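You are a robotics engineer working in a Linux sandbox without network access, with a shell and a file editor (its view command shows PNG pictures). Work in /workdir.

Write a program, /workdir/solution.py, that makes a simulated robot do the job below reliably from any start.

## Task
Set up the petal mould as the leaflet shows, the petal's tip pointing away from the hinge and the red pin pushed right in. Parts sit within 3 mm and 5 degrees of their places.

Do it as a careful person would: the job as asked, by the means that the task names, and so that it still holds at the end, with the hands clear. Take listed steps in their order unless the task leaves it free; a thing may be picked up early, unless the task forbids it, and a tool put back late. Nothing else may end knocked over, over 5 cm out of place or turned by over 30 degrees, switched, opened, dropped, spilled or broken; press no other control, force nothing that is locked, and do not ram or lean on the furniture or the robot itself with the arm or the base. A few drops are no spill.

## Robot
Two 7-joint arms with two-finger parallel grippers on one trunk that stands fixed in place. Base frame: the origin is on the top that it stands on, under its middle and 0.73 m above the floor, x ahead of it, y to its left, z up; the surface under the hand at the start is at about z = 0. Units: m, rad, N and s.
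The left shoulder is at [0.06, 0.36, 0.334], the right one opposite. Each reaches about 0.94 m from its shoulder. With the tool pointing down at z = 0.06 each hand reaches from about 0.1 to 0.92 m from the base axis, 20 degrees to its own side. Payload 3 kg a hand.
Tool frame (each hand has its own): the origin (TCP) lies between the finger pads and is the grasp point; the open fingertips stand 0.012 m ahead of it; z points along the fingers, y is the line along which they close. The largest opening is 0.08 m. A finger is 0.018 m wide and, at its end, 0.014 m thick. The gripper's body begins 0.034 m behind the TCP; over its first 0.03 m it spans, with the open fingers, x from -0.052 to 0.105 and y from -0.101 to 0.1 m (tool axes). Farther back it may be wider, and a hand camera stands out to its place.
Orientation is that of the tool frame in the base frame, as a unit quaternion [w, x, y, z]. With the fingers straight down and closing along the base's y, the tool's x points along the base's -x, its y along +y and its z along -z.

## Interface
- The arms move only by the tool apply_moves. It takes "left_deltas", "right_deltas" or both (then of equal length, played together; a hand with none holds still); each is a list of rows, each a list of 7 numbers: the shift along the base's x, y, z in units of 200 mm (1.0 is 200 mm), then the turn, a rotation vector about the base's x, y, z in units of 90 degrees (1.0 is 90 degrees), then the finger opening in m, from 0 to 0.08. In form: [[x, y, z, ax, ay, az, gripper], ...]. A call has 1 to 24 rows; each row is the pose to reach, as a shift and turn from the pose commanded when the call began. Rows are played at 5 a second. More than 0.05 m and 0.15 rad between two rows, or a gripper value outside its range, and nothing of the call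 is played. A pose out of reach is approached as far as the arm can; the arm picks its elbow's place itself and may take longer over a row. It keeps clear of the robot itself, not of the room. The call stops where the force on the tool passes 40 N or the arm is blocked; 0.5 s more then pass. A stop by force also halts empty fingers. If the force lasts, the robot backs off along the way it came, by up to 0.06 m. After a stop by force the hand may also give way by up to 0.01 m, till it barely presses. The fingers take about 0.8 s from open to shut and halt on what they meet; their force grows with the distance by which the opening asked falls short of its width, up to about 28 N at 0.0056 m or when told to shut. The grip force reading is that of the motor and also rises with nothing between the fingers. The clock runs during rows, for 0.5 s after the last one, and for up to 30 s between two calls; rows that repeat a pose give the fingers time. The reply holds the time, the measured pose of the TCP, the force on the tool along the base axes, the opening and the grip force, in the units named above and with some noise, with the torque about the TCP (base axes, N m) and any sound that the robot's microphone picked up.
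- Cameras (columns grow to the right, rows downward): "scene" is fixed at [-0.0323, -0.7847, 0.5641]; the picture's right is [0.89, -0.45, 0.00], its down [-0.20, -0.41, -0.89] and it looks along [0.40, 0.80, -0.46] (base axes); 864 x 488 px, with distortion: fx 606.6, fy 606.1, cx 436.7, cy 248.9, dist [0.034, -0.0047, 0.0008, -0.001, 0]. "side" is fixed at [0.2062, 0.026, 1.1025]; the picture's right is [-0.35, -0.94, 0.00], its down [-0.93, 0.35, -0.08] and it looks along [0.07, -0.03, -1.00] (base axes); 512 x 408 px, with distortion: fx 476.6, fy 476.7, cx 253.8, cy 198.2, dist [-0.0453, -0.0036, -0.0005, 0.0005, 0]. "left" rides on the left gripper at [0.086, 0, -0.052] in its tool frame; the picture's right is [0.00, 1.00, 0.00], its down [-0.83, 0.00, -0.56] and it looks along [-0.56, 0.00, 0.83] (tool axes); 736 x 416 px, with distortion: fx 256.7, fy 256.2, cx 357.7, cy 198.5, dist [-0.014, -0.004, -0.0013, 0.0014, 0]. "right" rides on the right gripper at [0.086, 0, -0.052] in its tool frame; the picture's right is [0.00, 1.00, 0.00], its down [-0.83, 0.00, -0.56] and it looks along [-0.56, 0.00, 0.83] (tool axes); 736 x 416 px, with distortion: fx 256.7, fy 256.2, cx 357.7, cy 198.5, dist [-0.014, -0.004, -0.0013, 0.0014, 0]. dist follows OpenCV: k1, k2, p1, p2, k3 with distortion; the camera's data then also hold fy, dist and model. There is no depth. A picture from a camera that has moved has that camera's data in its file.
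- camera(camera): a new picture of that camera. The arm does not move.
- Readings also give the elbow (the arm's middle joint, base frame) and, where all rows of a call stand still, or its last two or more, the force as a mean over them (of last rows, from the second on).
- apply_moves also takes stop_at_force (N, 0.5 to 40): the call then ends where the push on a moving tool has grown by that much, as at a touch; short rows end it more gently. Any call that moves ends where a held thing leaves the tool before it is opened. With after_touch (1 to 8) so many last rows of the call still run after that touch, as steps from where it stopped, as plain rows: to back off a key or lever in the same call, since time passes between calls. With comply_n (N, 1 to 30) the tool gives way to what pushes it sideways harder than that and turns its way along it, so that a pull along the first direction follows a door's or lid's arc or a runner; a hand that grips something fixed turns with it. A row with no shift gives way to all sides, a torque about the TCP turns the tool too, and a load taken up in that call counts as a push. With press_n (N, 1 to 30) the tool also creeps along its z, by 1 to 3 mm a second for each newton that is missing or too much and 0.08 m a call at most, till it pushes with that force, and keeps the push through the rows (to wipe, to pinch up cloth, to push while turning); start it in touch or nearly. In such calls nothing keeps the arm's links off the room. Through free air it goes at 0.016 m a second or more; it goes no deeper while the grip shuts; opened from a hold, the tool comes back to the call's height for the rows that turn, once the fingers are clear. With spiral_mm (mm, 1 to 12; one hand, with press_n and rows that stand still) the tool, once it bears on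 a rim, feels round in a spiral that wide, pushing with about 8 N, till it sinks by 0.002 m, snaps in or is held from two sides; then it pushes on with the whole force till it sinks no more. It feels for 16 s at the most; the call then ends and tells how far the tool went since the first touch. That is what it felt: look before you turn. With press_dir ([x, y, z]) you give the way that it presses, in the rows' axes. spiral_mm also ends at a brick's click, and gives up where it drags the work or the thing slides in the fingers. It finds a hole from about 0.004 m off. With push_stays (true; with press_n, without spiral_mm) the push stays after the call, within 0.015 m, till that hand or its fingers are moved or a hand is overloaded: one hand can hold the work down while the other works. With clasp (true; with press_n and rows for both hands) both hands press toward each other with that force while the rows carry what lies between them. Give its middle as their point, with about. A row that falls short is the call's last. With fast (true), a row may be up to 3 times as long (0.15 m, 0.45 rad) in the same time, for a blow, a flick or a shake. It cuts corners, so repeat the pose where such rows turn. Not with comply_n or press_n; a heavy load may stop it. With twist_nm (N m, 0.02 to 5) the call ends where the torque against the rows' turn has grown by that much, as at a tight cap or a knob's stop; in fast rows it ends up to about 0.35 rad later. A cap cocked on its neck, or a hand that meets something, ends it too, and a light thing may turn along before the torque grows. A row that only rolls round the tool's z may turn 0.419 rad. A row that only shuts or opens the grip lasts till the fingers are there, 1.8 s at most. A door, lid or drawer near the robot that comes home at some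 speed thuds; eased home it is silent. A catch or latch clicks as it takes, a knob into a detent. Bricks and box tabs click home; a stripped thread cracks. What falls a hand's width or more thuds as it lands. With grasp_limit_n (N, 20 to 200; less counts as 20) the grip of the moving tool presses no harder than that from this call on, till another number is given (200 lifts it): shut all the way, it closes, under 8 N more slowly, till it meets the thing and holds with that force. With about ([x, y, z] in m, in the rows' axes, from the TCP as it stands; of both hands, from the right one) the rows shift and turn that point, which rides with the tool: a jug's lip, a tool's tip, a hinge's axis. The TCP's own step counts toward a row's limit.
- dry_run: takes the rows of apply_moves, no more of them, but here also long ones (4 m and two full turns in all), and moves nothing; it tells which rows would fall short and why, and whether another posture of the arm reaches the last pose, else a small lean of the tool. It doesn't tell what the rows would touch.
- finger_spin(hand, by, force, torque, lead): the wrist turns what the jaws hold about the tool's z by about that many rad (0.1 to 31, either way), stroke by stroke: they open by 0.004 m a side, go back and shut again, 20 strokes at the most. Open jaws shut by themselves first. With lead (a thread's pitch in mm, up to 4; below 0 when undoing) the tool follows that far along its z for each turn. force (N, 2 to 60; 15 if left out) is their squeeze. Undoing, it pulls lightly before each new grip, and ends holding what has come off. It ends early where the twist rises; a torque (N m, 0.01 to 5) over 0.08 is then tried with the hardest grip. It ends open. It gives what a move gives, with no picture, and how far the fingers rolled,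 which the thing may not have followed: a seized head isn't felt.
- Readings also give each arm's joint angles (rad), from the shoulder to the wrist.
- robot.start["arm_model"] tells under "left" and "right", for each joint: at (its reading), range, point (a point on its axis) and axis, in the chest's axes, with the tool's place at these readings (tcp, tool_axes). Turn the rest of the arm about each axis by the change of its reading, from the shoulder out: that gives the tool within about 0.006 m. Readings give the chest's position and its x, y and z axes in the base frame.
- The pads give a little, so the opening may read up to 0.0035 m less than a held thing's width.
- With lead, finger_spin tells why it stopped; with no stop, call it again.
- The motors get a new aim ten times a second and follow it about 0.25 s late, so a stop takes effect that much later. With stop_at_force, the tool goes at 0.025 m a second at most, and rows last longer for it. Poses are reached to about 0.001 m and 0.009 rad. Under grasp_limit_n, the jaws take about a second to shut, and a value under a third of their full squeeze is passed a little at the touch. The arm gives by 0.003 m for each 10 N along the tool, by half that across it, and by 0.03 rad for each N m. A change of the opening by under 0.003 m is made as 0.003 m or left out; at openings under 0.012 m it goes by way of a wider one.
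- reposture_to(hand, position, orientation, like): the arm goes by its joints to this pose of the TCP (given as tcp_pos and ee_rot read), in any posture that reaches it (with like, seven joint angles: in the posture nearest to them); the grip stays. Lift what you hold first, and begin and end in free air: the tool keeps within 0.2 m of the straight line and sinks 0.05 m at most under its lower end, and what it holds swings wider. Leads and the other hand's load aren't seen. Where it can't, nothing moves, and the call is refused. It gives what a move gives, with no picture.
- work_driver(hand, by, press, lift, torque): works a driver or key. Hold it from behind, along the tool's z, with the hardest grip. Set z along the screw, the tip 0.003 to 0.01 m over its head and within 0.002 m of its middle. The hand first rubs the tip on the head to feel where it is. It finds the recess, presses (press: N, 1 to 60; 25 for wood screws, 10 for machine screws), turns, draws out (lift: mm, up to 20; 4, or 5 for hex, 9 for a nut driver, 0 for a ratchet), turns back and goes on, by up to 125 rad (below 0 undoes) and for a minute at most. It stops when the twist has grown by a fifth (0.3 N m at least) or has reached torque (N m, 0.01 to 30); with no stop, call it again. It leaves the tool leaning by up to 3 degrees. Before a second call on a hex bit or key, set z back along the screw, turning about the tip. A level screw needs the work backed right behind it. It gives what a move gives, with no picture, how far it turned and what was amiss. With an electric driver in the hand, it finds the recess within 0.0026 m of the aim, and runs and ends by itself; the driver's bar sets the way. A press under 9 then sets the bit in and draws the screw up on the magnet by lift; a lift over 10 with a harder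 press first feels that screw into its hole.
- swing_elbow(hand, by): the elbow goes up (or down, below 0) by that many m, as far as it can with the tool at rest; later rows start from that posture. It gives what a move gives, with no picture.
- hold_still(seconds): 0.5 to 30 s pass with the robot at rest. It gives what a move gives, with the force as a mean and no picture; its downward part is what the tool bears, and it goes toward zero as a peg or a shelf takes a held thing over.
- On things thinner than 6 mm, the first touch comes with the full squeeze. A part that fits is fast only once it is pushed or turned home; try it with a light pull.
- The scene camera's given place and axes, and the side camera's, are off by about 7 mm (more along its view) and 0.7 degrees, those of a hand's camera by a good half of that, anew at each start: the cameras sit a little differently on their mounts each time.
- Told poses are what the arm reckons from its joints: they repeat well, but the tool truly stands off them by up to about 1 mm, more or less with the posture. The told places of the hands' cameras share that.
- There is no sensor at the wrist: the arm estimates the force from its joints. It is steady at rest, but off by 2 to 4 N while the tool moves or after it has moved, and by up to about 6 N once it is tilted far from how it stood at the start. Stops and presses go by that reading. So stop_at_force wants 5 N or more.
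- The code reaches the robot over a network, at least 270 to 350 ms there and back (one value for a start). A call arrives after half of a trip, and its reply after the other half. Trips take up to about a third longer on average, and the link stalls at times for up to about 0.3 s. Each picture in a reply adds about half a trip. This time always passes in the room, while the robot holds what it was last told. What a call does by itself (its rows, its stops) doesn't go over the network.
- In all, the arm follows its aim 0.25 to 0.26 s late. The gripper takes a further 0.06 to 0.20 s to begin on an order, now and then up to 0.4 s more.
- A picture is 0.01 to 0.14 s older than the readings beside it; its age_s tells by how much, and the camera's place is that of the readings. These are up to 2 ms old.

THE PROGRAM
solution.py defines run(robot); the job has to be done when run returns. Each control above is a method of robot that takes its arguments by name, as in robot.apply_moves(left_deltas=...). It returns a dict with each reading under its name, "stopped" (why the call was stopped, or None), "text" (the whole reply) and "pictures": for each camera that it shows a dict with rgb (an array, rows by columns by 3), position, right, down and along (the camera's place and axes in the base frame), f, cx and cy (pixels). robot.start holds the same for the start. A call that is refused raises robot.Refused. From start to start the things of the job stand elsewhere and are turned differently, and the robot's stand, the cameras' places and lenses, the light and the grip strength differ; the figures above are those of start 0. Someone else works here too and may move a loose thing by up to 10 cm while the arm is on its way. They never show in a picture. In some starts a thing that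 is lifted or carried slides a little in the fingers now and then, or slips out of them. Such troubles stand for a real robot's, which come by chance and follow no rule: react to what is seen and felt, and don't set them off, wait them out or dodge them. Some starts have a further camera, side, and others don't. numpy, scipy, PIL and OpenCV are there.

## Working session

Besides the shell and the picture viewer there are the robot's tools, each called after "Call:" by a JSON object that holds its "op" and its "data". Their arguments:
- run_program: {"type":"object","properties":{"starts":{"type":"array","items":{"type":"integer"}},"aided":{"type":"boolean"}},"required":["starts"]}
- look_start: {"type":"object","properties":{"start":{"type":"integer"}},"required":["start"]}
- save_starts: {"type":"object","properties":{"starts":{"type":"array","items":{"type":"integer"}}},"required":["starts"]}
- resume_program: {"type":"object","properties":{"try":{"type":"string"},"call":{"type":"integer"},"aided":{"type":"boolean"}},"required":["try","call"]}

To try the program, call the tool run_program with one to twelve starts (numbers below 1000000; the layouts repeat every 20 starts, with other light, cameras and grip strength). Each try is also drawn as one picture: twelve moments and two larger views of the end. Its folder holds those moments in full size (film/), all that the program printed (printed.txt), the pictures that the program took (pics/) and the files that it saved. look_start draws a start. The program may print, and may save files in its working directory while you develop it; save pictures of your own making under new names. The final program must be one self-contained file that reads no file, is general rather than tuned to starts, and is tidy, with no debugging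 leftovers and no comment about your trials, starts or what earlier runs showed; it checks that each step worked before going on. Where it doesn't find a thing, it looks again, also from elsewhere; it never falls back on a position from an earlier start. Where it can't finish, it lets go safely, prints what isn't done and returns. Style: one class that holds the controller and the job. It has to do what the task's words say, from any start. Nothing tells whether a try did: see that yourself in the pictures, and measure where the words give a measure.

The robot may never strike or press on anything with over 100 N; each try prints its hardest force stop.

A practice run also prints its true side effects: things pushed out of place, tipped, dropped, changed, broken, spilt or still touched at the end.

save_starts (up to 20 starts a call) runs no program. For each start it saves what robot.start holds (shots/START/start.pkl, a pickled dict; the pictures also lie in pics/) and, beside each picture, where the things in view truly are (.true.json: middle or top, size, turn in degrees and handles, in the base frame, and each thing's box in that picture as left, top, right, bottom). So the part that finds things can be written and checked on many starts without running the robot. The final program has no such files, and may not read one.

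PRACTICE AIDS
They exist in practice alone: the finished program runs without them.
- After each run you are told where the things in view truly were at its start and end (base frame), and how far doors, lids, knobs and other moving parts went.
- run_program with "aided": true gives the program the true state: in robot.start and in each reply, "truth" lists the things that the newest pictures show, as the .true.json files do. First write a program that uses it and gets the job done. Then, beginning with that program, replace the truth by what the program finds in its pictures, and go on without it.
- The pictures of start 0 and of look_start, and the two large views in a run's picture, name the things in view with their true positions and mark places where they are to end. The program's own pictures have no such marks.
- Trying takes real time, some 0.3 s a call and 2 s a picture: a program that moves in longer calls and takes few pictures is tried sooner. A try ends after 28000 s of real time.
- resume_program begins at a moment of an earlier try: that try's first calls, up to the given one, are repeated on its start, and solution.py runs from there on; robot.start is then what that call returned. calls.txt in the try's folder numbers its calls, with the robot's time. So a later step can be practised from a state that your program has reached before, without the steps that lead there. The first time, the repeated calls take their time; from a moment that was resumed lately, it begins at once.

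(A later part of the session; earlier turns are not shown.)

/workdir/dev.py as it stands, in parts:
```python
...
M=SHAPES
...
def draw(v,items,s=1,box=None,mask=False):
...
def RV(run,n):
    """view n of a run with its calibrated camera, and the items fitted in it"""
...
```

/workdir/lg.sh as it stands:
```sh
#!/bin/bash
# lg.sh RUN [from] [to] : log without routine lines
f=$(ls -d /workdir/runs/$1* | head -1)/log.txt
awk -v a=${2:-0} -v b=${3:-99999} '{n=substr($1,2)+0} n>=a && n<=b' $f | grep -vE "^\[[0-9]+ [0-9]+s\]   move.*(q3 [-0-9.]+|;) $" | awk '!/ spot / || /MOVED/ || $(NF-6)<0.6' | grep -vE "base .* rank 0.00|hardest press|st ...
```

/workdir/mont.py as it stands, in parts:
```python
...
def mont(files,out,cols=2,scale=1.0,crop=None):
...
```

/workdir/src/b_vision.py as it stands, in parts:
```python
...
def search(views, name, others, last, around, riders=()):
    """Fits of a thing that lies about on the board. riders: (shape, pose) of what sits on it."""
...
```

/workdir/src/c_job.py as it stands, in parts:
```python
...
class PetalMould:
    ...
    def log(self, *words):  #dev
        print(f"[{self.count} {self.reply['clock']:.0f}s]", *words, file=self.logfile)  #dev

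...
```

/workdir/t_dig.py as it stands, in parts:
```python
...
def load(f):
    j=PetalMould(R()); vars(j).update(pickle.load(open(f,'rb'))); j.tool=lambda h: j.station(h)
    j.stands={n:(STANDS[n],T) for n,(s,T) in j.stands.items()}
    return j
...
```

```bash
cd /workdir && sed -n 274,294p src/c_job.py; ./lg.sh 042_start191 40 110 | head -70; grep camera runs/042_start191/calls.txt | awk '{print $1}' | tr '\n' ' ' | cut -c1-400
```

```text
            pieces = steps if drifting else -(-steps // 21)
            rise = np.arange(1, -(-steps // pieces) + 3)
            shares = np.cumsum(np.minimum(np.minimum(rise, rise[::-1]), 3))
            poses = tween(hand, self.aimed[hand], goal, np.r_[shares / shares[-1], 1] / pieces)
            if not self.play(hand, poses, **options) or not near(self.tool(hand), poses[-1], 5 * MM, 3 * DEG):
                return False
        return True

    def touch(self, hand, goal):
        """Creeps towards a pose. True if the hand met something on the way."""
        return not self.play(hand, tween(hand, self.aimed[hand], goal, np.arange(1, 13) / 12), stop_at_force=5)

    def set_fingers(self, hand, opening):
        self.opening[hand] = round(min(opening, OPEN), 3)
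        self.play(hand, [self.aimed[hand]])

    def reposture(self, hand, tool, like):
        """Goes to a pose by the joints, from a safe height. That undoes the elbow's drift. True if it got there."""
        if self.aimed[hand][2, 3] < 0.2 and not self.glide(hand, at_least(self.aimed[hand], 0.21)):
            return False
        try:
41 held slid [0.2,-0.1,0.7,-0.1,-0.8,0.3] r 0.86 e 0.88 c 1.00 s 0.91
41 base [275.7,33.2,9.1,0,0,-90.1] r 0.62 e 0.94 c 1.00 s 0.20
41 short [-0.4  0.3  0.6]
46 base [275.8,33.6,8.9,0,0,-90.2] r 0.78 e 0.84 c 1.00 s 0.74
46 inspect grid 46 [0.2,0.1,-0.2,0,0.1,-0.3] r 0.87 e 0.87 c 1.00 s 1.00 [(0.87),(0.9)]
48 reposture left [0.4,0.3,0.1,0,-0.1,0.1] q [0.31,-0.5,-0.24,2.66,-0.09,1.23,0.15] ; 
50 state saved
50 way sieve right [0,0,12.8,0,180,0] 0.072 4.0 
58 check [0.2,0.1,-0.1,0,-0.1,0] r 0.97 e 0.97 c 1.00 s 1.00
63 held slid [-0.3,-0.8,-0.3,0.1,0,0.1] r 0.95 e 0.97 c 1.00 s 0.91
63 base [275.9,35.5,9.1,0,0,-90.1] r 0.54 e 0.89 c 0.86 s 0.26
64 move right 6 [276.1,30.5,79.6,-126.5,127.2,-0.2] err [1,0.4,-0.3,0.3,-0.4,-0.2] F [0,1.6,-0.2] w 0.0097 STOP row 6  held thing left the tool; the commanded pose is now
68 reposture right [0.1,-0.2,0.1,-0.2,0.1,-0.1] q [0.38,-0.46,-0.17,2.64,-0.01,1.22,0.24] ; 
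71 spot sieve 71 [288.3,57.9,19.1,-11.7,-19.6,88.1] r 0.61 e 0.99 c 1.00 s 0.42 MOVED
71 state saved
71 NOTE study sieve
75 spot sieve 75 [287.8,29.9,38,-1.1,-1.9,89.6] r 0.58 e 0.79 c 0.90 s 0.90 MOVED
75 way sieve right [-2.9,-0.2,13,0,-179.5,-3] 0.072 0.56 ROUGH
79 spot sieve 79 [287.9,39.6,37.2,-1.3,-1,89.5] r 0.63 e 0.86 c 0.92 s 0.77 MOVED
84 check [0,0.6,-0.9,1.2,-0.3,0] r 0.67 e 0.86 c 0.81 s 0.85
89 reposture right [-0.1,-0.3,0.3,-0.2,0.1,0.1] q [0.38,-0.46,-0.16,2.64,-0.01,1.22,0.25] ; 
92 spot sieve 91 [304.3,-26.7,12.9,23.3,22,87.9] r 0.44 e 0.86 c 0.98 s 0.27 MOVED
92 state saved
92 NOTE study sieve
98 spot sieve 98 [317.1,42.7,51.4,90.7,-88.3,-55.3] r 0.30 e 0.84 c 0.51 s 0.80 MOVED
98 way plunger left [0,0,41,109.6,142.8,0] 0.034 4.0 
106 check [-0.3,-1.1,-0.2,-0.8,0,0.3] r 0.70 e 0.78 c 0.95 s 0.84
108 aside plunger [457.5,47.5,9,0,0,60]
110 held slid [0.4,0.3,-0.3,-0.1,-0.5,-0.4] r 0.69 e 0.75 c 1.00 s 0.72
5 6 7 9 11 14 16 18 21 22 24 26 30 36 38 41 46 49 50 52 54 58 63 70 71 73 75 77 79 84 91 92 96 98 100 102 106 110 118 119 122 124 128 130 135 139 147 148 150 152 155 156 159 163 166 167 170 172 175 176 178 180 183 184 187 191 195 197 200 201 204 206 209 210 212 215 218 221 223 226 227 229 232 234 237 238 240 242 245 246 250 252 255 256 259 261 264 265 267 269 272 273 275 278 281 283 285 287 290 29
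```

```bash
cd /workdir && cat ov.py | head -40; python3 ov.py 042_start191 2 1 - 71,73,75,84; cat t_see.py
```

```text
"""ov.py RUN cols scale crop|- n n n : overlays of fitted models on the run's pictures"""
from dev import *
import sys,pickle
d=glob.glob(f'runs/{int(sys.argv[1]):03d}_*')[0] if sys.argv[1].isdigit() else glob.glob(f'runs/{sys.argv[1]}')[0]
cols=int(sys.argv[2]); sc=float(sys.argv[3]); box=None if sys.argv[4]=='-' else [int(x) for x in sys.argv[4].split(',')]
S=pickle.load(open(d+'/shots.pkl','rb'))
cams=[int(l.split()[0]) for l in open(d+'/calls.txt') if 'camera' in l]
pics=[f for f in sorted(glob.glob(d+'/pics/*.png'),key=lambda f:int(f.split('/')[-1].split('_')[0])) if '/000_' not in f]
ims=[]
for a in sys.argv[5:]:
    n=int(a.rstrip('r')); f=pics[cams.index(n)-len(cams)]
    ss=[s for s in S if s[0]==n]
    v=V(f,opening=ss[0][2] if ss else 0.08); items={}
    for s in ss: v.camera=s[1]; items.update(dict(s[3]))
    v.name=str(n)
    ims.append(draw(v,[] if a.endswith('r') else [(M[k],T) for k,T in items.items()],sc,box))
mont(ims,'v/m.png',cols)
"""t_see.py RUN name state n1,n2 ... : search a part in saved views (stereo if joined by a comma)"""
from t_dig import *
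run,name=sys.argv[1:3]; j=load(f'runs/{run}/state{sys.argv[3]}.pkl'); j.log=lambda *a: print(*[np.round(x) if isinstance(x,np.ndarray) else x for x in a]); j.shot=lambda *a: None
S=pickle.load(open(f'runs/{run}/shots.pkl','rb')); ims=[]
for a in sys.argv[4:]:
    views=[]
    for n in map(int,a.split(',')):
        v,_=RV(run,n); v.number=n
        if not any(s[0]==n for s in S):
            hand=v.file
            v.camera=v.told@j.mount['left' if 'left' in hand else 'right']
        views.append(v)
    t=time.time(); last=j.where.get(name); j.spot(name,views,anywhere=last is None,together=True); print('   ',np.round(show(j.where[name])),'%.0fs'%(time.time()-t))
    ims+=[draw(v,[(M[name],j.where[name])],1) for v in views]
    if last is not None: j.where[name]=last
mont(ims,'v/m.png',2)Traceback (most recent call last):
  File "/workdir/ov.py", line 11, in <module>
    n=int(a.rstrip('r')); f=pics[cams.index(n)-len(cams)]
ValueError: invalid literal for int() with base 10: '71,73,75,84'
```

View /workdir/v/m.png

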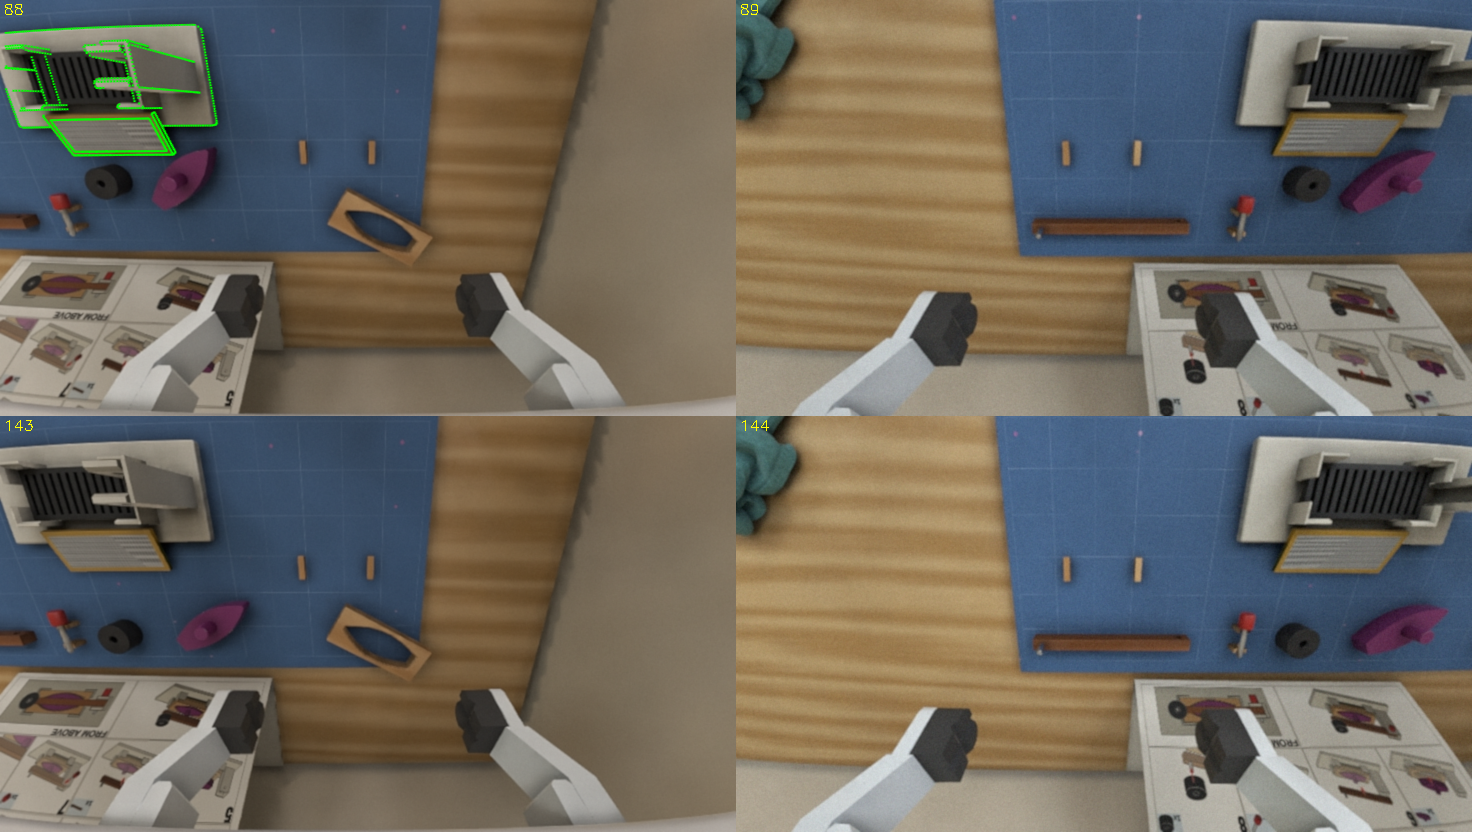

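```bash
cd /workdir && python3 ov.py 042_start191 2 1 - 70r 71 73r 75 77r 84r
```

```text
(no output)
```

View /workdir/v/m.png

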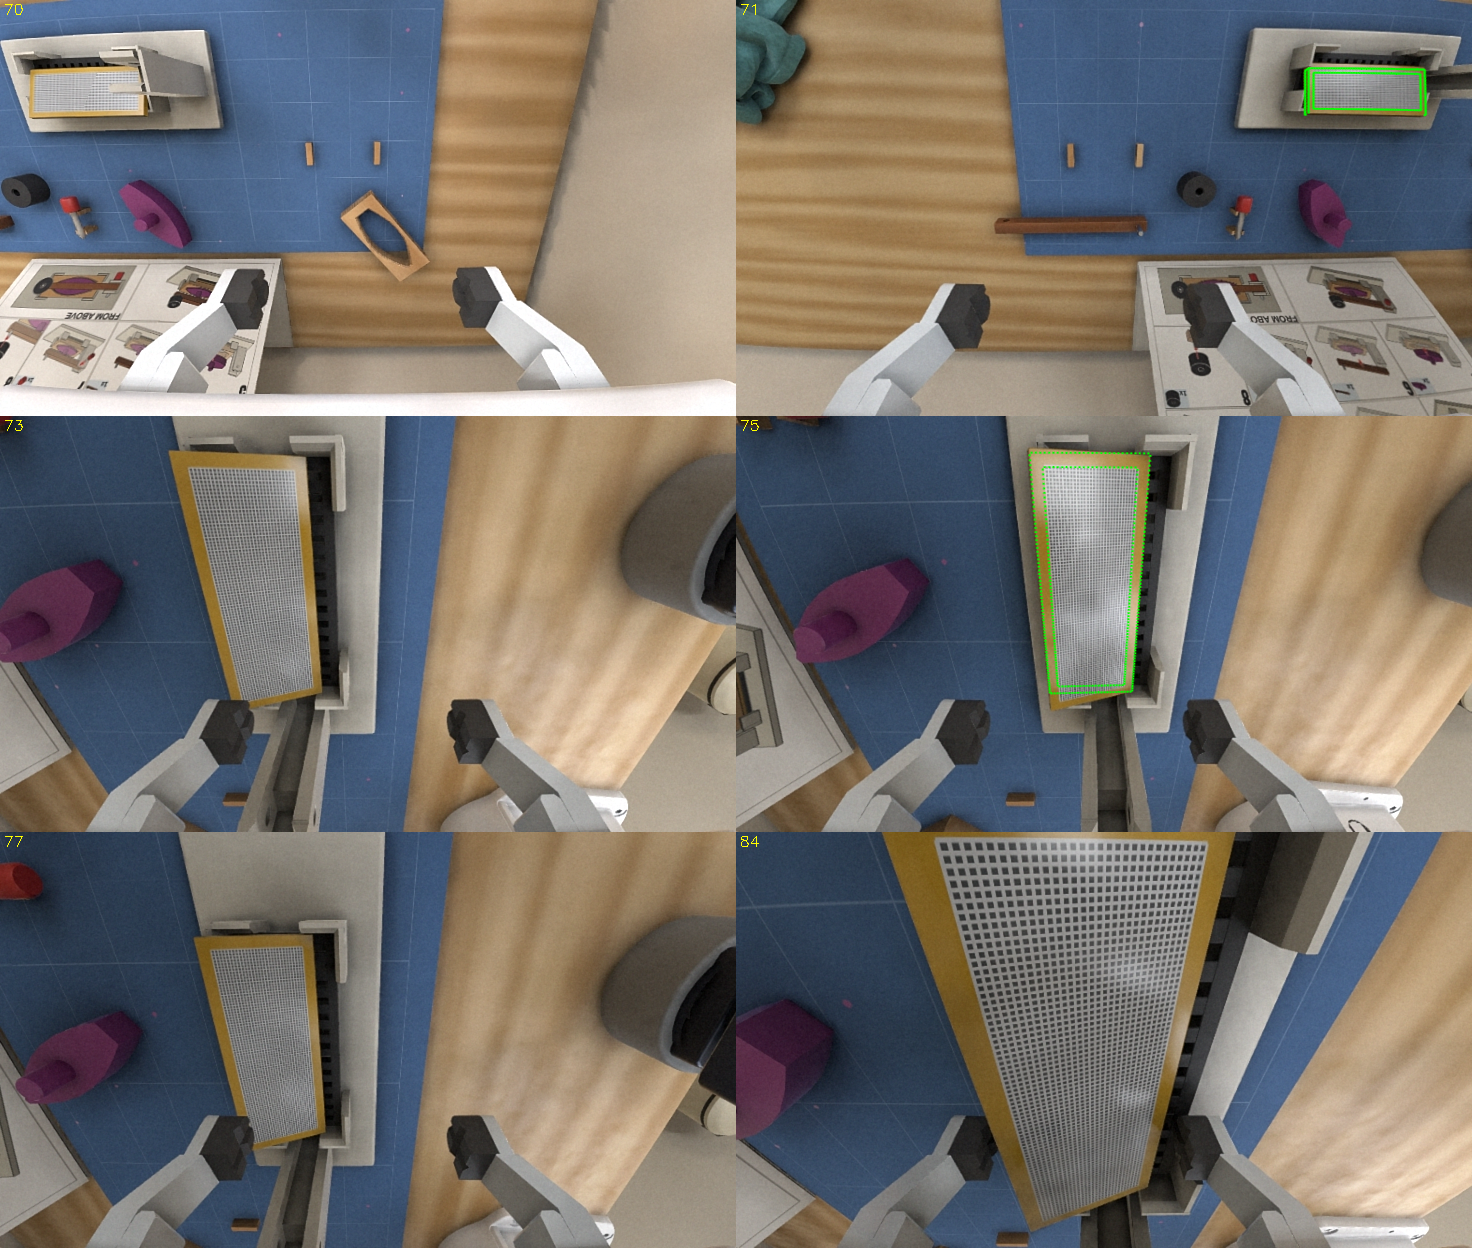

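```bash
cd /workdir && ./lg.sh 042_start188 180 300 | grep -v reposture | head -60; grep camera runs/042_start188/calls.txt | awk '$1>180 && $1<400{print $1}' | tr '\n' ' '
```

```text
186 check [-0.1,0.1,-0.5,-0.2,0.1,0] r 0.51 e 0.89 c 0.64 s 0.63
191 held slid [0.5,0.1,1.6,0.2,3.6,0] r 0.54 e 0.93 c 0.71 s 0.45
191 base [274.6,34.7,9.2,0,0,-90] r 0.71 e 0.88 c 1.00 s 0.43
193 held slid [-0.4,0,-0.4,0.2,-0.1,-0.2] r 0.52 e 0.93 c 0.69 s 0.45
193 base [274.9,35,9.3,0,0,-90] r 0.69 e 0.87 c 1.00 s 0.40
193 off [-0.2,-0.1,8.4,0.4,0.1,0.4]
196 held slid [0.2,-0.3,0.1,0,0.3,0.1] r 0.47 e 0.85 c 0.68 s 0.45
196 base [274.8,34.5,9.3,0,0,-90] r 0.62 e 0.86 c 1.00 s 0.28
196 short [-1.6  0.5  0.3]
201 base [274.8,34.8,9.1,0,0,-90] r 0.77 e 0.88 c 1.00 s 0.59
201 inspect lever 201 [0.5,0.1,0,0,0,0.3] r 0.77 e 0.78 c 1.00 s 0.96 [(0.77),(0.78),(0.68)]
205 state saved
205 way pin right [-25.5,0,4,180,0,0] 0.034 2.52 
214 check [-0.4,0,-0.1,0,0.1,-0.3] r 0.52 e 0.82 c 0.64 s 0.97
220 held slid [0.4,0.2,-0.9,-0.3,-0.2,-0.1] r 0.58 e 0.83 c 0.78 s 0.67
220 base [274.5,34.5,9,0,0,-90] r 0.61 e 0.81 c 1.00 s 0.33
222 held slid [-0.2,-0.1,0.3,-0.2,0.9,0] r 0.61 e 0.81 c 0.83 s 0.68
222 base [274.3,34.5,8.8,0,0,-90] r 0.60 e 0.89 c 1.00 s 0.20
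222 off [-8.2,0.4,-0.3,0,-1.1,0]
225 base [274.7,34.9,9.4,0,0,-90] r 0.63 e 0.79 c 1.00 s 0.41
225 short [0.5 0.4 0.5]
230 base [274.8,34.7,9.2,0,0,-90] r 0.70 e 0.85 c 1.00 s 0.46
230 inspect pin 230 [-0.5,0.4,-1,0,-0.2,-0.1] r 0.70 e 0.81 c 1.00 s 0.57 [(0.67),(0.7),(0.49),(0.54)]
234 state saved
234 way weight left [0,0,16,68.9,166.3,0] 0.06 4.0 
240 way weight left [0,0,16,180,0,0] 0.06 4.0 
249 check [-0.2,0,0,0,0.6,-0.1] r 0.78 e 0.78 c 1.00 s 1.00
253 held slid [-5.6,1.4,3,0,9.4,0] r 0.09 e 0.54 c 0.18 s 0.62
253 base [274,35.3,9,0,0,-90.1] r 0.44 e 0.80 c 0.71 s 0.34
255 held slid [1.8,-0.2,-1.9,-0.3,-3.4,0.2] r 0.00 e 0.57 c 0.00 s 0.62
255 base [274.5,34.9,9.2,0,0,-90.2] r 0.68 e 0.86 c 1.00 s 0.39
255 lever 255 [1.2,0.1,-0.1,0,0,0.3] r 0.03 e 0.26 c 0.14 s 0.40
255 off [1.3,0,11.1,-0.5,3.5,0]
257 held slid [-0.8,-0.3,0.6,-0.1,0.5,0] r 0.00 e 0.49 c 0.00 s 0.62
257 base [274.4,35.1,9.2,0,0,-90.2] r 0.60 e 0.86 c 0.89 s 0.38
257 lever 257 [0.9,0.5,0.1,0,-0.1,0.6] r 0.08 e 0.33 c 0.30 s 0.35
257 off [-0.1,-0.1,9.5,-0.5,-0.4,-0.1]
259 NOTE put aside weight [422.5,-12.5,9,0,0,90]
261 held slid [0.7,-1.9,2.3,0.1,-10.8,0.1] r 0.08 e 0.31 c 0.30 s 0.61
262 move left 4 [421.3,-8.2,48.7,124.4,124.4,-6.9] err [0,-0.6,4.7,-0.1,0.3,0] F [2.3,1.5,-3] w 0.0403 STOP row 3  force on the tool changed by as much as was asked; the 
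270 spot weight 270 [422.2,-12.9,9,0,0,87.6] r 0.92 e 0.92 c 1.00 s 1.00 MOVED
270 state saved
270 way weight left [0,0,16,180,0,0] 0.06 4.0 
280 check [-0.3,-0.7,-0.3,-0.3,0.4,0] r 0.74 e 0.74 c 1.00 s 1.00
288 held slid [0,0.7,-0.7,-0.1,0.9,0] r 0.65 e 0.75 c 0.98 s 0.61
288 base [274.1,35.3,8.9,0,0,-90.1] r 0.63 e 0.87 c 0.96 s 0.32
290 held slid [-0.3,-0.2,0.1,0,0,0] r 0.42 e 0.74 c 0.64 s 0.61
290 base [274.3,35.3,9.3,0,0,-90.1] r 0.57 e 0.82 c 0.89 s 0.37
290 lever 290 [0,0,0.1,0,-0.1,0.2] r 0.22 e 0.34 c 0.89 s 0.28
290 off [-0.6,-0.2,7.2,-0.1,-0.1,0.1]
292 move left 4 [275.7,-51.2,146.8,-155.7,90.2,0.5] err [0.6,-0.9,22,0,0.1,0.1] F [-0.3,0.9,-0.5] w 0.0407 STOP row 2  force on the tool changed by as much as was asked; 
293 held slid [0.2,0.3,-0.4,0.2,0.1,0] r 0.40 e 0.72 c 0.62 s 0.61
293 base [274.4,35,9.4,0,0,-90.2] r 0.59 e 0.85 c 0.89 s 0.37
293 short [21.1  1.   0.2]
297 held slid [0.3,-0.2,0.1,-0.1,-0.2,0] r 0.65 e 0.75 c 0.99 s 0.61
297 base [274.1,35.2,8.9,0,0,-90.1] r 0.64 e 0.86 c 0.99 s 0.31
299 held slid [0,0.2,0.2,-0.1,0.2,0] r 0.39 e 0.72 c 0.62 s 0.61
299 base [274.4,34.9,9.2,0,0,-90.1] r 0.55 e 0.80 c 0.89 s 0.37
299 lever 299 [-0.1,0,0,0,0,0.2] r 0.21 e 0.36 c 0.83 s 0.28
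299 off [-0.8,-0.4,7.3,0.1,0,-0.3]
182 186 191 193 196 201 204 205 208 210 214 220 222 225 230 233 234 238 240 242 244 249 253 255 257 261 269 270 272 275 280 288 290 293 297 299 302 306 308 311 317 326 327 331 333 338 344 346 349 357 358 361 365 370 374 377 378 382 386 390 394 397 398 
```

```bash
cd /workdir && python3 ov.py 042_start188 2 1 - 230 253r 255r 288r 290 293r; ls runs/042_start188 | head -30 | tr '\n' ' '
```

```text
calls.txt film film.png log.txt pics printed.txt shots.pkl solution.py state103.pkl state120.pkl state150.pkl state178.pkl state205.pkl state22.pkl state234.pkl state270.pkl state327.pkl state358.pkl state378.pkl state398.pkl state419.pkl state440.pkl state460.pkl state48.pkl state481.pkl state501.pkl state523.pkl state542.pkl state561.pkl state582.pkl 
```

View /workdir/v/m.png

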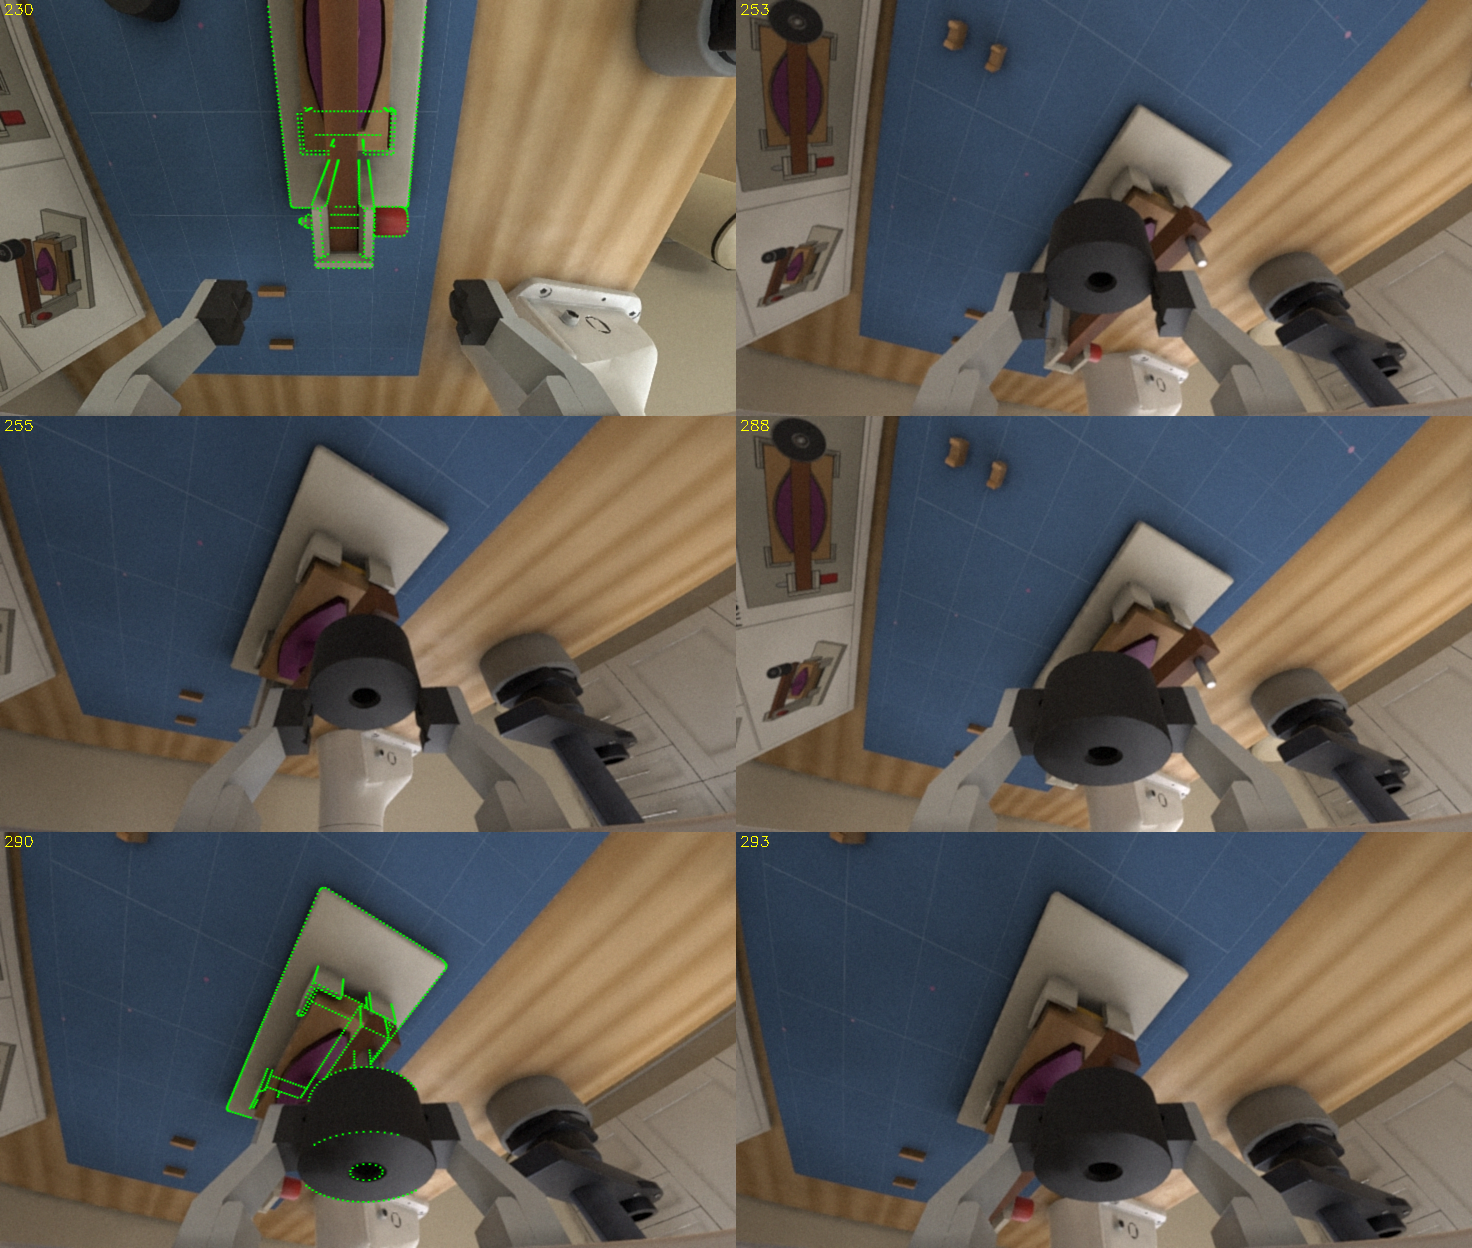

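```bash
cd /workdir && cat t_dig.py | head -40; awk '{n=substr($1,2)+0} n>=230 && n<=256' runs/042_start188/log.txt | cut -c1-150 | grep -v TEXT
```

```text
from dev import *
import sys
from t_plan import R
def load(f):
    j=PetalMould(R()); vars(j).update(pickle.load(open(f,'rb'))); j.tool=lambda h: j.station(h)
    j.stands={n:(STANDS[n],T) for n,(s,T) in j.stands.items()}
    return j
def desc(w,j,n):
    t=j.where[n]@w.grip.pose
    return f'{w.hand} tcp {np.round(t[:3,3]*1000)} head {np.degrees(yaw_of(t)):.0f} tilt {180-np.degrees(tilt_of(t)):.0f} w {w.grip.width*1000:.0f} o {w.opening*1000:.0f} m {w.merit:.1f}'+' ROUGH'*w.grip.rough
if __name__=='__main__':
  for a in sys.argv[1:]:
    f=a if a.endswith('pkl') else sorted(glob.glob(f'runs/{a}/state*.pkl'),key=lambda f:int(f.split('state')[1][:-4]))[-1]
    j=load(f); n=[n for n in SEATS if n not in j.seated][0]; done=[]
    def approach(o,plan):
        w=plan(SIDES)
        if w is None: print('   study',o); return None
        s='   '+o+' '+desc(w,j,o)
        if hasattr(w,'spin'): done.append(1); s+=' IN'
        elif w.drag is not None: s+=f' DRAG {np.round(w.drag*1000)}'; j.where[o]=flattened(pose(w.drag)@j.where[o],(0,))
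        elif w.spot is not None: s+=f' TO {np.round(show(w.spot))}'; j.where[o]=w.spot
        else: s+=' rest %.0f'%np.degrees(tilt_of(resting(M[o],w.grip.pose,w.grip.width))); j.where[o]=next(j.free_spots(o,j.where[o]))
        print(s,'%.0fs'%(time.time()-t))
    j.approach=approach
    print(f,n,np.round(show(j.where[n])))
    for k in range(6):
        t=time.time()
        try: j.bring(n,j.ways_in(n),False)
        except RuntimeError as e: print('   !!',e); break
        if done: break
[230 507s] base 230 [274.8, 34.7, 9.2, 0.0, -0.0, -90.0] rank 0.70 e 0.85 c 1.00 s 0.46
[230 507s] inspect pin 230 [-0.5, 0.4, -1.0, -0.0, -0.2, -0.1] rank 0.70 e 0.81 c 1.00 s 0.57 [np.float64(0.67), np.float64(0.7), np.float64(0.49), np
[231 509s]   move right 5 [270.4, 135.1, 209.7, 122.4, -121.8, 10.7] err [0.2, 0.5, -0.3, 0.0, -0.1, 0.2] F [1.3, -1.0, -4.0] w 0.0799 q [1.15, 0.21, 
[232 512s]   reposture right [0.1, -0.4, -0.1, -0.2, 0.1, 0.3] q [0.39, -0.46, -0.16, 2.64, -0.01, 1.22, 0.26] ; 
[234 512s] state saved
[234 512s] way weight left [0.0, 0.0, 16.0, 68.9, 166.3, 0.0] 0.06 4.0 
[235 515s]   move right 4 [380.1, -278.4, 280.1, -0.2, -164.9, 0.2] err [0.2, 0.2, 0.0, -0.2, 0.0, 0.3] F [1.9, -0.5, -2.5] w 0.0799 q [0.39, -0.46, -
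[236 517s]   move right 8 [380.2, -418.1, 280.0, 0.7, -164.9, 0.3] err [0.2, 0.1, 0.0, -0.2, 0.1, 0.5] F [2.1, 1.8, -3.0] w 0.0799 q [0.2, -0.5, -0.34
[237 521s]   move left 16 [382.2, -45.1, 199.3, -65.0, -157.9, -6.3] err [-0.1, -0.0, -0.3, 0.4, -0.2, 0.0] F [-0.3, 1.8, -0.8] w 0.0799 q [0.74, 0.18
[239 524s]   move left 7 [417.1, -9.0, 109.2, -65.0, -157.9, -6.3] err [-0.5, 0.6, -0.4, 0.4, -0.2, 0.0] F [0.6, 0.1, -0.8] w 0.0799 q [0.68, 0.34, 0.
[240 524s] spot weight 240 [417.0, -6.9, 8.7, -0.0, -0.0, -0.5] rank 0.85 e 0.85 c 1.00 s 1.00 
[240 524s] way weight left [0.0, 0.0, 16.0, 180.0, 0.0, 0.0] 0.06 4.0 
[241 531s]   move left 23 [416.3, -56.6, 108.8, 179.2, -0.9, 15.3] err [-0.3, 0.3, -0.6, -0.1, 0.2, -0.1] F [0.2, 1.4, -1.5] w 0.0799 q [0.48, 0.37, 0
[243 534s]   move left 5 [416.4, -6.6, 109.1, 179.2, -0.9, 15.3] err [-0.6, 0.3, -0.3, -0.1, 0.2, -0.1] F [-0.5, 0.4, 0.9] w 0.0799 q [0.4, 0.29, 0.36
[244 534s] spot weight 244 [416.9, -7.0, 8.9, 0.0, -0.0, -0.3] rank 0.82 e 0.82 c 1.00 s 1.00 
[245 537s]   move left 1 [416.5, -6.7, 109.1, 179.2, -0.9, 15.3] err [-0.5, 0.2, -0.3, -0.1, 0.2, -0.1] F [-0.5, 0.4, 1.0] w 0.0598 q [0.4, 0.29, 0.36
[246 539s]   move left 5 [416.3, -7.4, 79.4, 179.7, -0.9, 0.0] err [-0.6, -0.4, -0.5, -0.4, 0.0, -0.2] F [0.5, 1.9, 1.0] w 0.0598 q [0.32, 0.4, 0.43, 
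[247 541s]   move left 4 [415.9, -6.9, 64.7, 179.7, -0.9, 0.0] err [-1.0, 0.1, -0.2, -0.4, 0.0, -0.2] F [0.4, 1.0, -0.4] w 0.0598 q [0.34, 0.44, 0.41,
[248 544s]   move left 5 [416.8, -6.7, 24.3, 179.7, -0.9, 0.0] err [-0.1, 0.3, -0.6, -0.4, 0.0, -0.2] F [0.6, 0.3, -0.1] w 0.0598 q [0.4, 0.55, 0.33, 
[249 544s] check 249 [-0.2, 0.0, 0.0, 0.0, 0.6, -0.1] rank 0.78 e 0.78 c 1.00 s 1.00
[250 546s]   move left 1 [416.8, -6.7, 24.4, 179.8, -0.9, 0.0] err [-0.1, 0.3, -0.5, -0.2, 0.0, -0.2] F [0.5, 0.2, 0.0] w 0.0428 q [0.4, 0.54, 0.33, 2
[251 548s]   move left 4 [416.6, -6.8, 45.9, 179.9, -0.9, 0.0] err [-0.3, 0.2, 1.0, -0.1, 0.0, -0.2] F [0.7, 1.7, -0.8] w 0.0403 q [0.37, 0.49, 0.37, 
[252 551s]   move left 12 [349.5, -50.2, 186.2, 155.1, -89.5, 0.2] err [-0.5, 0.4, 0.2, -0.2, 0.4, 0.2] F [0.4, -1.0, -2.7] w 0.0403 q [0.04, 0.14, 0.
[253 551s] held 253 slid [-5.6, 1.4, 3.0, 0.0, 9.4, -0.0] rank 0.09 e 0.54 c 0.18 s 0.62
[253 551s] base 253 [274.0, 35.3, 9.0, 0.0, 0.0, -90.1] rank 0.44 e 0.80 c 0.71 s 0.34
[254 555s]   move left 6 [279.4, -55.6, 167.2, -151.9, 88.1, 12.2] err [0.5, -0.8, 1.3, -0.0, 0.2, 0.1] F [1.6, 0.2, 1.5] w 0.0403 q [0.14, 0.18, 0.94
[255 555s] held 255 slid [1.8, -0.2, -1.9, -0.3, -3.4, 0.2] rank 0.00 e 0.57 c 0.00 s 0.62
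[255 555s] base 255 [274.5, 34.9, 9.2, 0.0, 0.0, -90.2] rank 0.68 e 0.86 c 1.00 s 0.39
[255 555s] lever 255 [1.2, 0.1, -0.1, -0.0, -0.0, 0.3] rank 0.03 e 0.26 c 0.14 s 0.40
[255 555s] off [1.3, 0.0, 11.1, -0.5, 3.5, -0.0]
[256 559s]   move left 4 [278.2, -54.2, 166.5, -153.4, 89.1, 7.6] err [0.1, -0.5, 2.1, -0.1, 0.4, -0.1] F [1.2, 0.6, 6.0] w 0.0403 q [0.12, 0.14, 0.95
```

```bash
cd /workdir && cat dev.py | sed -n 1,80p; cat > /tmp/a.py <<'E'
from t_dig import *
run='042_start188'; j=load(f'runs/{run}/state270.pkl'); ims=[]
for n in (253,255,288,297):
    v,_=RV(run,n)
    T=j.where['base']@j.seated['lever']
    ims.append(draw(v,[(M['lever'],T)],2,(250,130,550,330)))
mont(ims,'v/m.png',2)
E
cp /tmp/a.py t_a.py; python3 t_a.py
```

```text
import json,glob,cv2,numpy as np,time
np.set_printoptions(suppress=True,precision=2,linewidth=200)
exec(open('src/a_geometry.py').read()+open('src/b_vision.py').read()+open('src/c_job.py').read())
from mont import mont
M=SHAPES
def pic(f):
    j=json.load(open(f[:-4]+'.json')); j['rgb']=cv2.imread(f)[...,::-1].copy(); return j
def V(f,mount=np.eye(4),opening=0.08):
    p=pic(f); told=pose(p['position']); told[:3,:3]=np.column_stack([p['right'],p['down'],p['along']]); v=make_view(p,told@inverse(pose((0.0865, 0, -0.052), (0, -34.2 * DEG, 0)) @ yawed(np.pi / 2)),opening,mount,np.array([67.,88,113])); v.bgr=p['rgb'][...,::-1].copy(); v.name=f.split('/')[-1][:-4]; v.file=f; return v
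def F(d): return [f for f in sorted(glob.glob(f'runs/{d}*/pics/*.png')) if '/000_' not in f]
NAMES={'drain grid':'grid','wire sieve plate':'sieve','petal deckle':'deckle','petal plunger':'plunger','press lever':'lever','hinge pin':'pin','iron weight':'weight','mould base':'base','petal mould leaflet':'leaflet'}
def truth(i):
    d={}
    for f in glob.glob(f'shots/{i%20}/pics/*.true.json'):
        for t in json.load(open(f))['things']:
            if t['name'] in NAMES:
                n=NAMES[t['name']]; c=np.array(t['centre'],float)
                if n!='pin': c[2]-=t['size'][2]/2
                d[n]=yawed(0 if n=='pin' else np.radians(t['yaw']),c)
    d['leaflet']=d['leaflet']@yawed(np.pi/2)@pose((-0.0965,0,0))
    d['base']=yawed(-np.pi/2,(0.275,d['grid'][1,3]-0.285,0.009))
    return d
def draw(v,items,s=1,box=None,mask=False):
    im=v.bgr.copy()
    if mask: im[(v.free<0.5)&(cv2.dilate(v.free,np.ones((3,3)))>0.5)]=(0,0,255)
    box=np.array(box if box is not None else (0,0,736,416))
    im=cv2.resize(im[box[1]:box[3],box[0]:box[2]],None,fx=s,fy=s,interpolation=cv2.INTER_CUBIC)
    for k,(sh,T) in enumerate(items):
        i,_=shown_edges(v,sh,T,[it for j,it in enumerate(items) if j!=k])
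        for u in (project(v,carried(T,sh.points[i]))-box[:2]+0.5)*s-0.5: cv2.circle(im,(int(u[0]*16),int(u[1]*16)),8,(0,255,0),-1,cv2.LINE_AA,4)
    cv2.putText(im,v.name,(3,14),0,0.5,(0,255,255),1); return im
def show(T): return np.r_[T[:3,3]*1000,np.degrees(yaw_of(T)),np.degrees(tilt_of(T))]
import pickle
def RV(run,n):
    """view n of a run with its calibrated camera, and the items fitted in it"""
    d=glob.glob(f'runs/{int(run):03d}_*')[0] if str(run).isdigit() else glob.glob(f'runs/{run}')[0]
    S=[s for s in pickle.load(open(d+'/shots.pkl','rb')) if s[0]==n]
    cams=[int(l.split()[0]) for l in open(d+'/calls.txt') if 'camera' in l]
    pics=[f for f in sorted(glob.glob(d+'/pics/*.png'),key=lambda f:int(f.split('/')[-1].split('_')[0])) if '/000_' not in f]
    v=V(pics[cams.index(n)-len(cams)],opening=S[0][2] if S else 0.08); items={}
    for s in S:
        v.camera=s[1]; items.update(dict(s[3]))
        if len(s)>4: v.tool=s[4]
    v.name=str(n); return v,items
```

View /workdir/v/m.png

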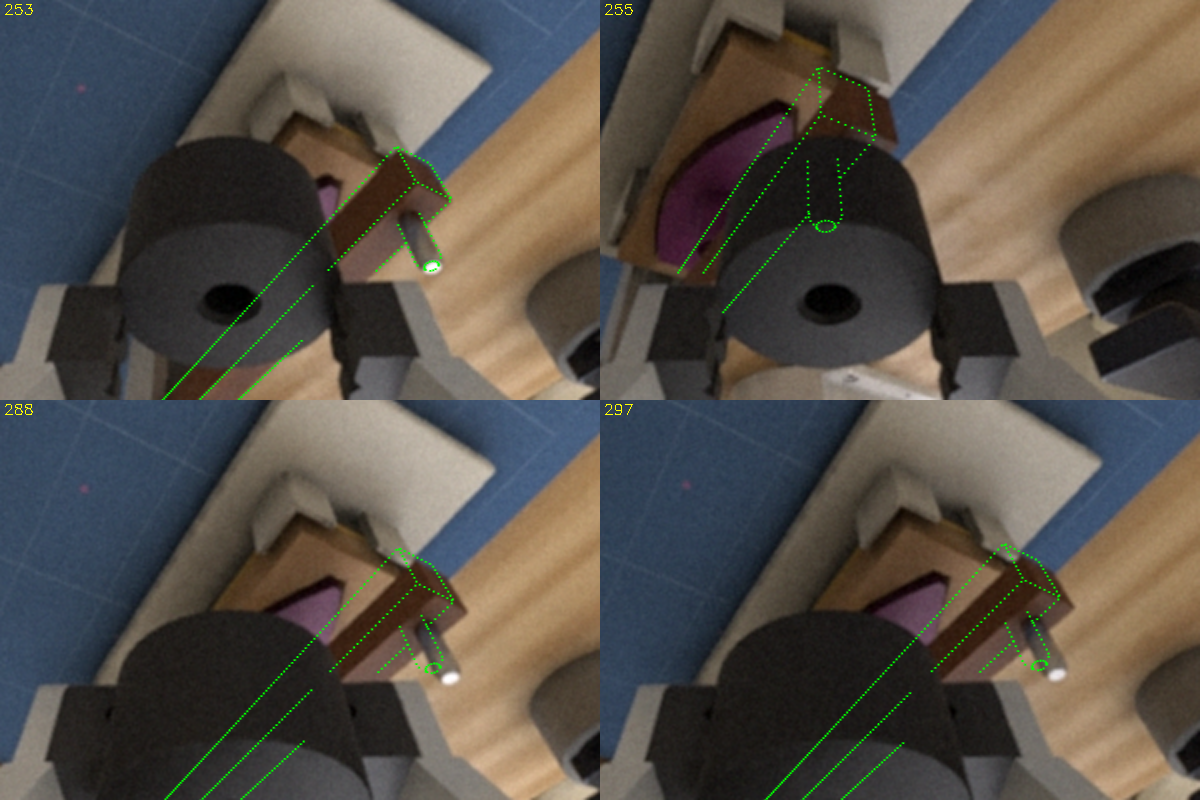

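```bash
cd /workdir && cat > t_held.py <<'E'
import glob,re,numpy as np
rows=[]
for f in sorted(glob.glob('runs/03[4-9]*/log.txt')+glob.glob('runs/04*/log.txt')):
    name=None
    for l in open(f):
        m=re.search(r'\] way (\w+)',l)
        if m: name=m.group(1)
        m=re.search(r'held (\d+) slid (\[.*\]) rank (\S+) e (\S+) c (\S+) s (\S+)',l)
        if m: rows.append((f.split('/')[1],name,int(m.group(1)),eval(m.group(2)),*map(float,m.groups()[2:])))
print(len(rows))
for n in 'grid sieve deckle plunger lever pin weight'.split():
    a=np.array([(r[5],r[6],r[5]*(1+r[6])/2) for r in rows if r[1]==n])
    print(n,len(a),np.round(np.percentile(a,(1,5,25,50),axis=0).T,2).tolist())
for r in rows:
    if r[5]*(1+r[6])/2<0.5 or np.linalg.norm(r[3][:3])>5: print(r)
E
python3 t_held.py | cut -c1-200
```

```text
581
grid 79 [[0.83, 0.83, 0.85, 0.87], [0.94, 1.0, 1.0, 1.0], [0.81, 0.83, 0.85, 0.87]]
sieve 82 [[0.66, 0.91, 0.94, 0.96], [0.73, 0.92, 0.97, 1.0], [0.64, 0.87, 0.93, 0.95]]
deckle 94 [[0.76, 0.77, 0.82, 0.84], [0.78, 0.86, 0.95, 0.98], [0.72, 0.74, 0.8, 0.82]]
plunger 82 [[0.66, 0.71, 0.79, 0.82], [0.88, 0.88, 0.95, 1.0], [0.66, 0.7, 0.78, 0.81]]
lever 89 [[0.64, 0.81, 0.86, 0.88], [0.4, 0.67, 0.75, 0.8], [0.54, 0.63, 0.76, 0.79]]
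pin 57 [[0.74, 0.77, 0.79, 0.82], [0.62, 0.65, 0.68, 0.75], [0.64, 0.65, 0.69, 0.71]]
weight 98 [[0.48, 0.7, 0.73, 0.75], [0.0, 0.61, 0.77, 0.98], [0.24, 0.58, 0.66, 0.73]]
('037_start128', 'sieve', 146, [1.1, -2.6, -1.0, -0.4, 1.7, -0.1], 0.0, 0.26, 0.0, 0.57)
('037_start128', 'lever', 258, [2.1, 0.2, 15.6, -0.0, -0.1, 0.1], 0.7, 0.89, 0.92, 0.55)
('040_start141', 'lever', 224, [-9.8, -0.7, -1.3, 0.1, 5.2, -0.3], 0.37, 0.64, 0.72, 0.42)
('040_start141', 'lever', 231, [0.8, -0.5, 0.1, 0.2, -1.8, -1.4], 0.3, 0.63, 0.58, 0.43)
('041_start176', 'lever', 158, [5.1, 0.0, -1.7, -0.0, 2.3, 0.3], 0.63, 0.97, 0.98, 0.19)
('042_start188', 'weight', 253, [-5.6, 1.4, 3.0, 0.0, 9.4, -0.0], 0.09, 0.54, 0.18, 0.62)
('042_start188', 'weight', 255, [1.8, -0.2, -1.9, -0.3, -3.4, 0.2], 0.0, 0.57, 0.0, 0.62)
('042_start188', 'weight', 257, [-0.8, -0.3, 0.6, -0.1, 0.5, 0.0], 0.0, 0.49, 0.0, 0.62)
('042_start188', 'weight', 261, [0.7, -1.9, 2.3, 0.1, -10.8, 0.1], 0.08, 0.31, 0.3, 0.61)
```

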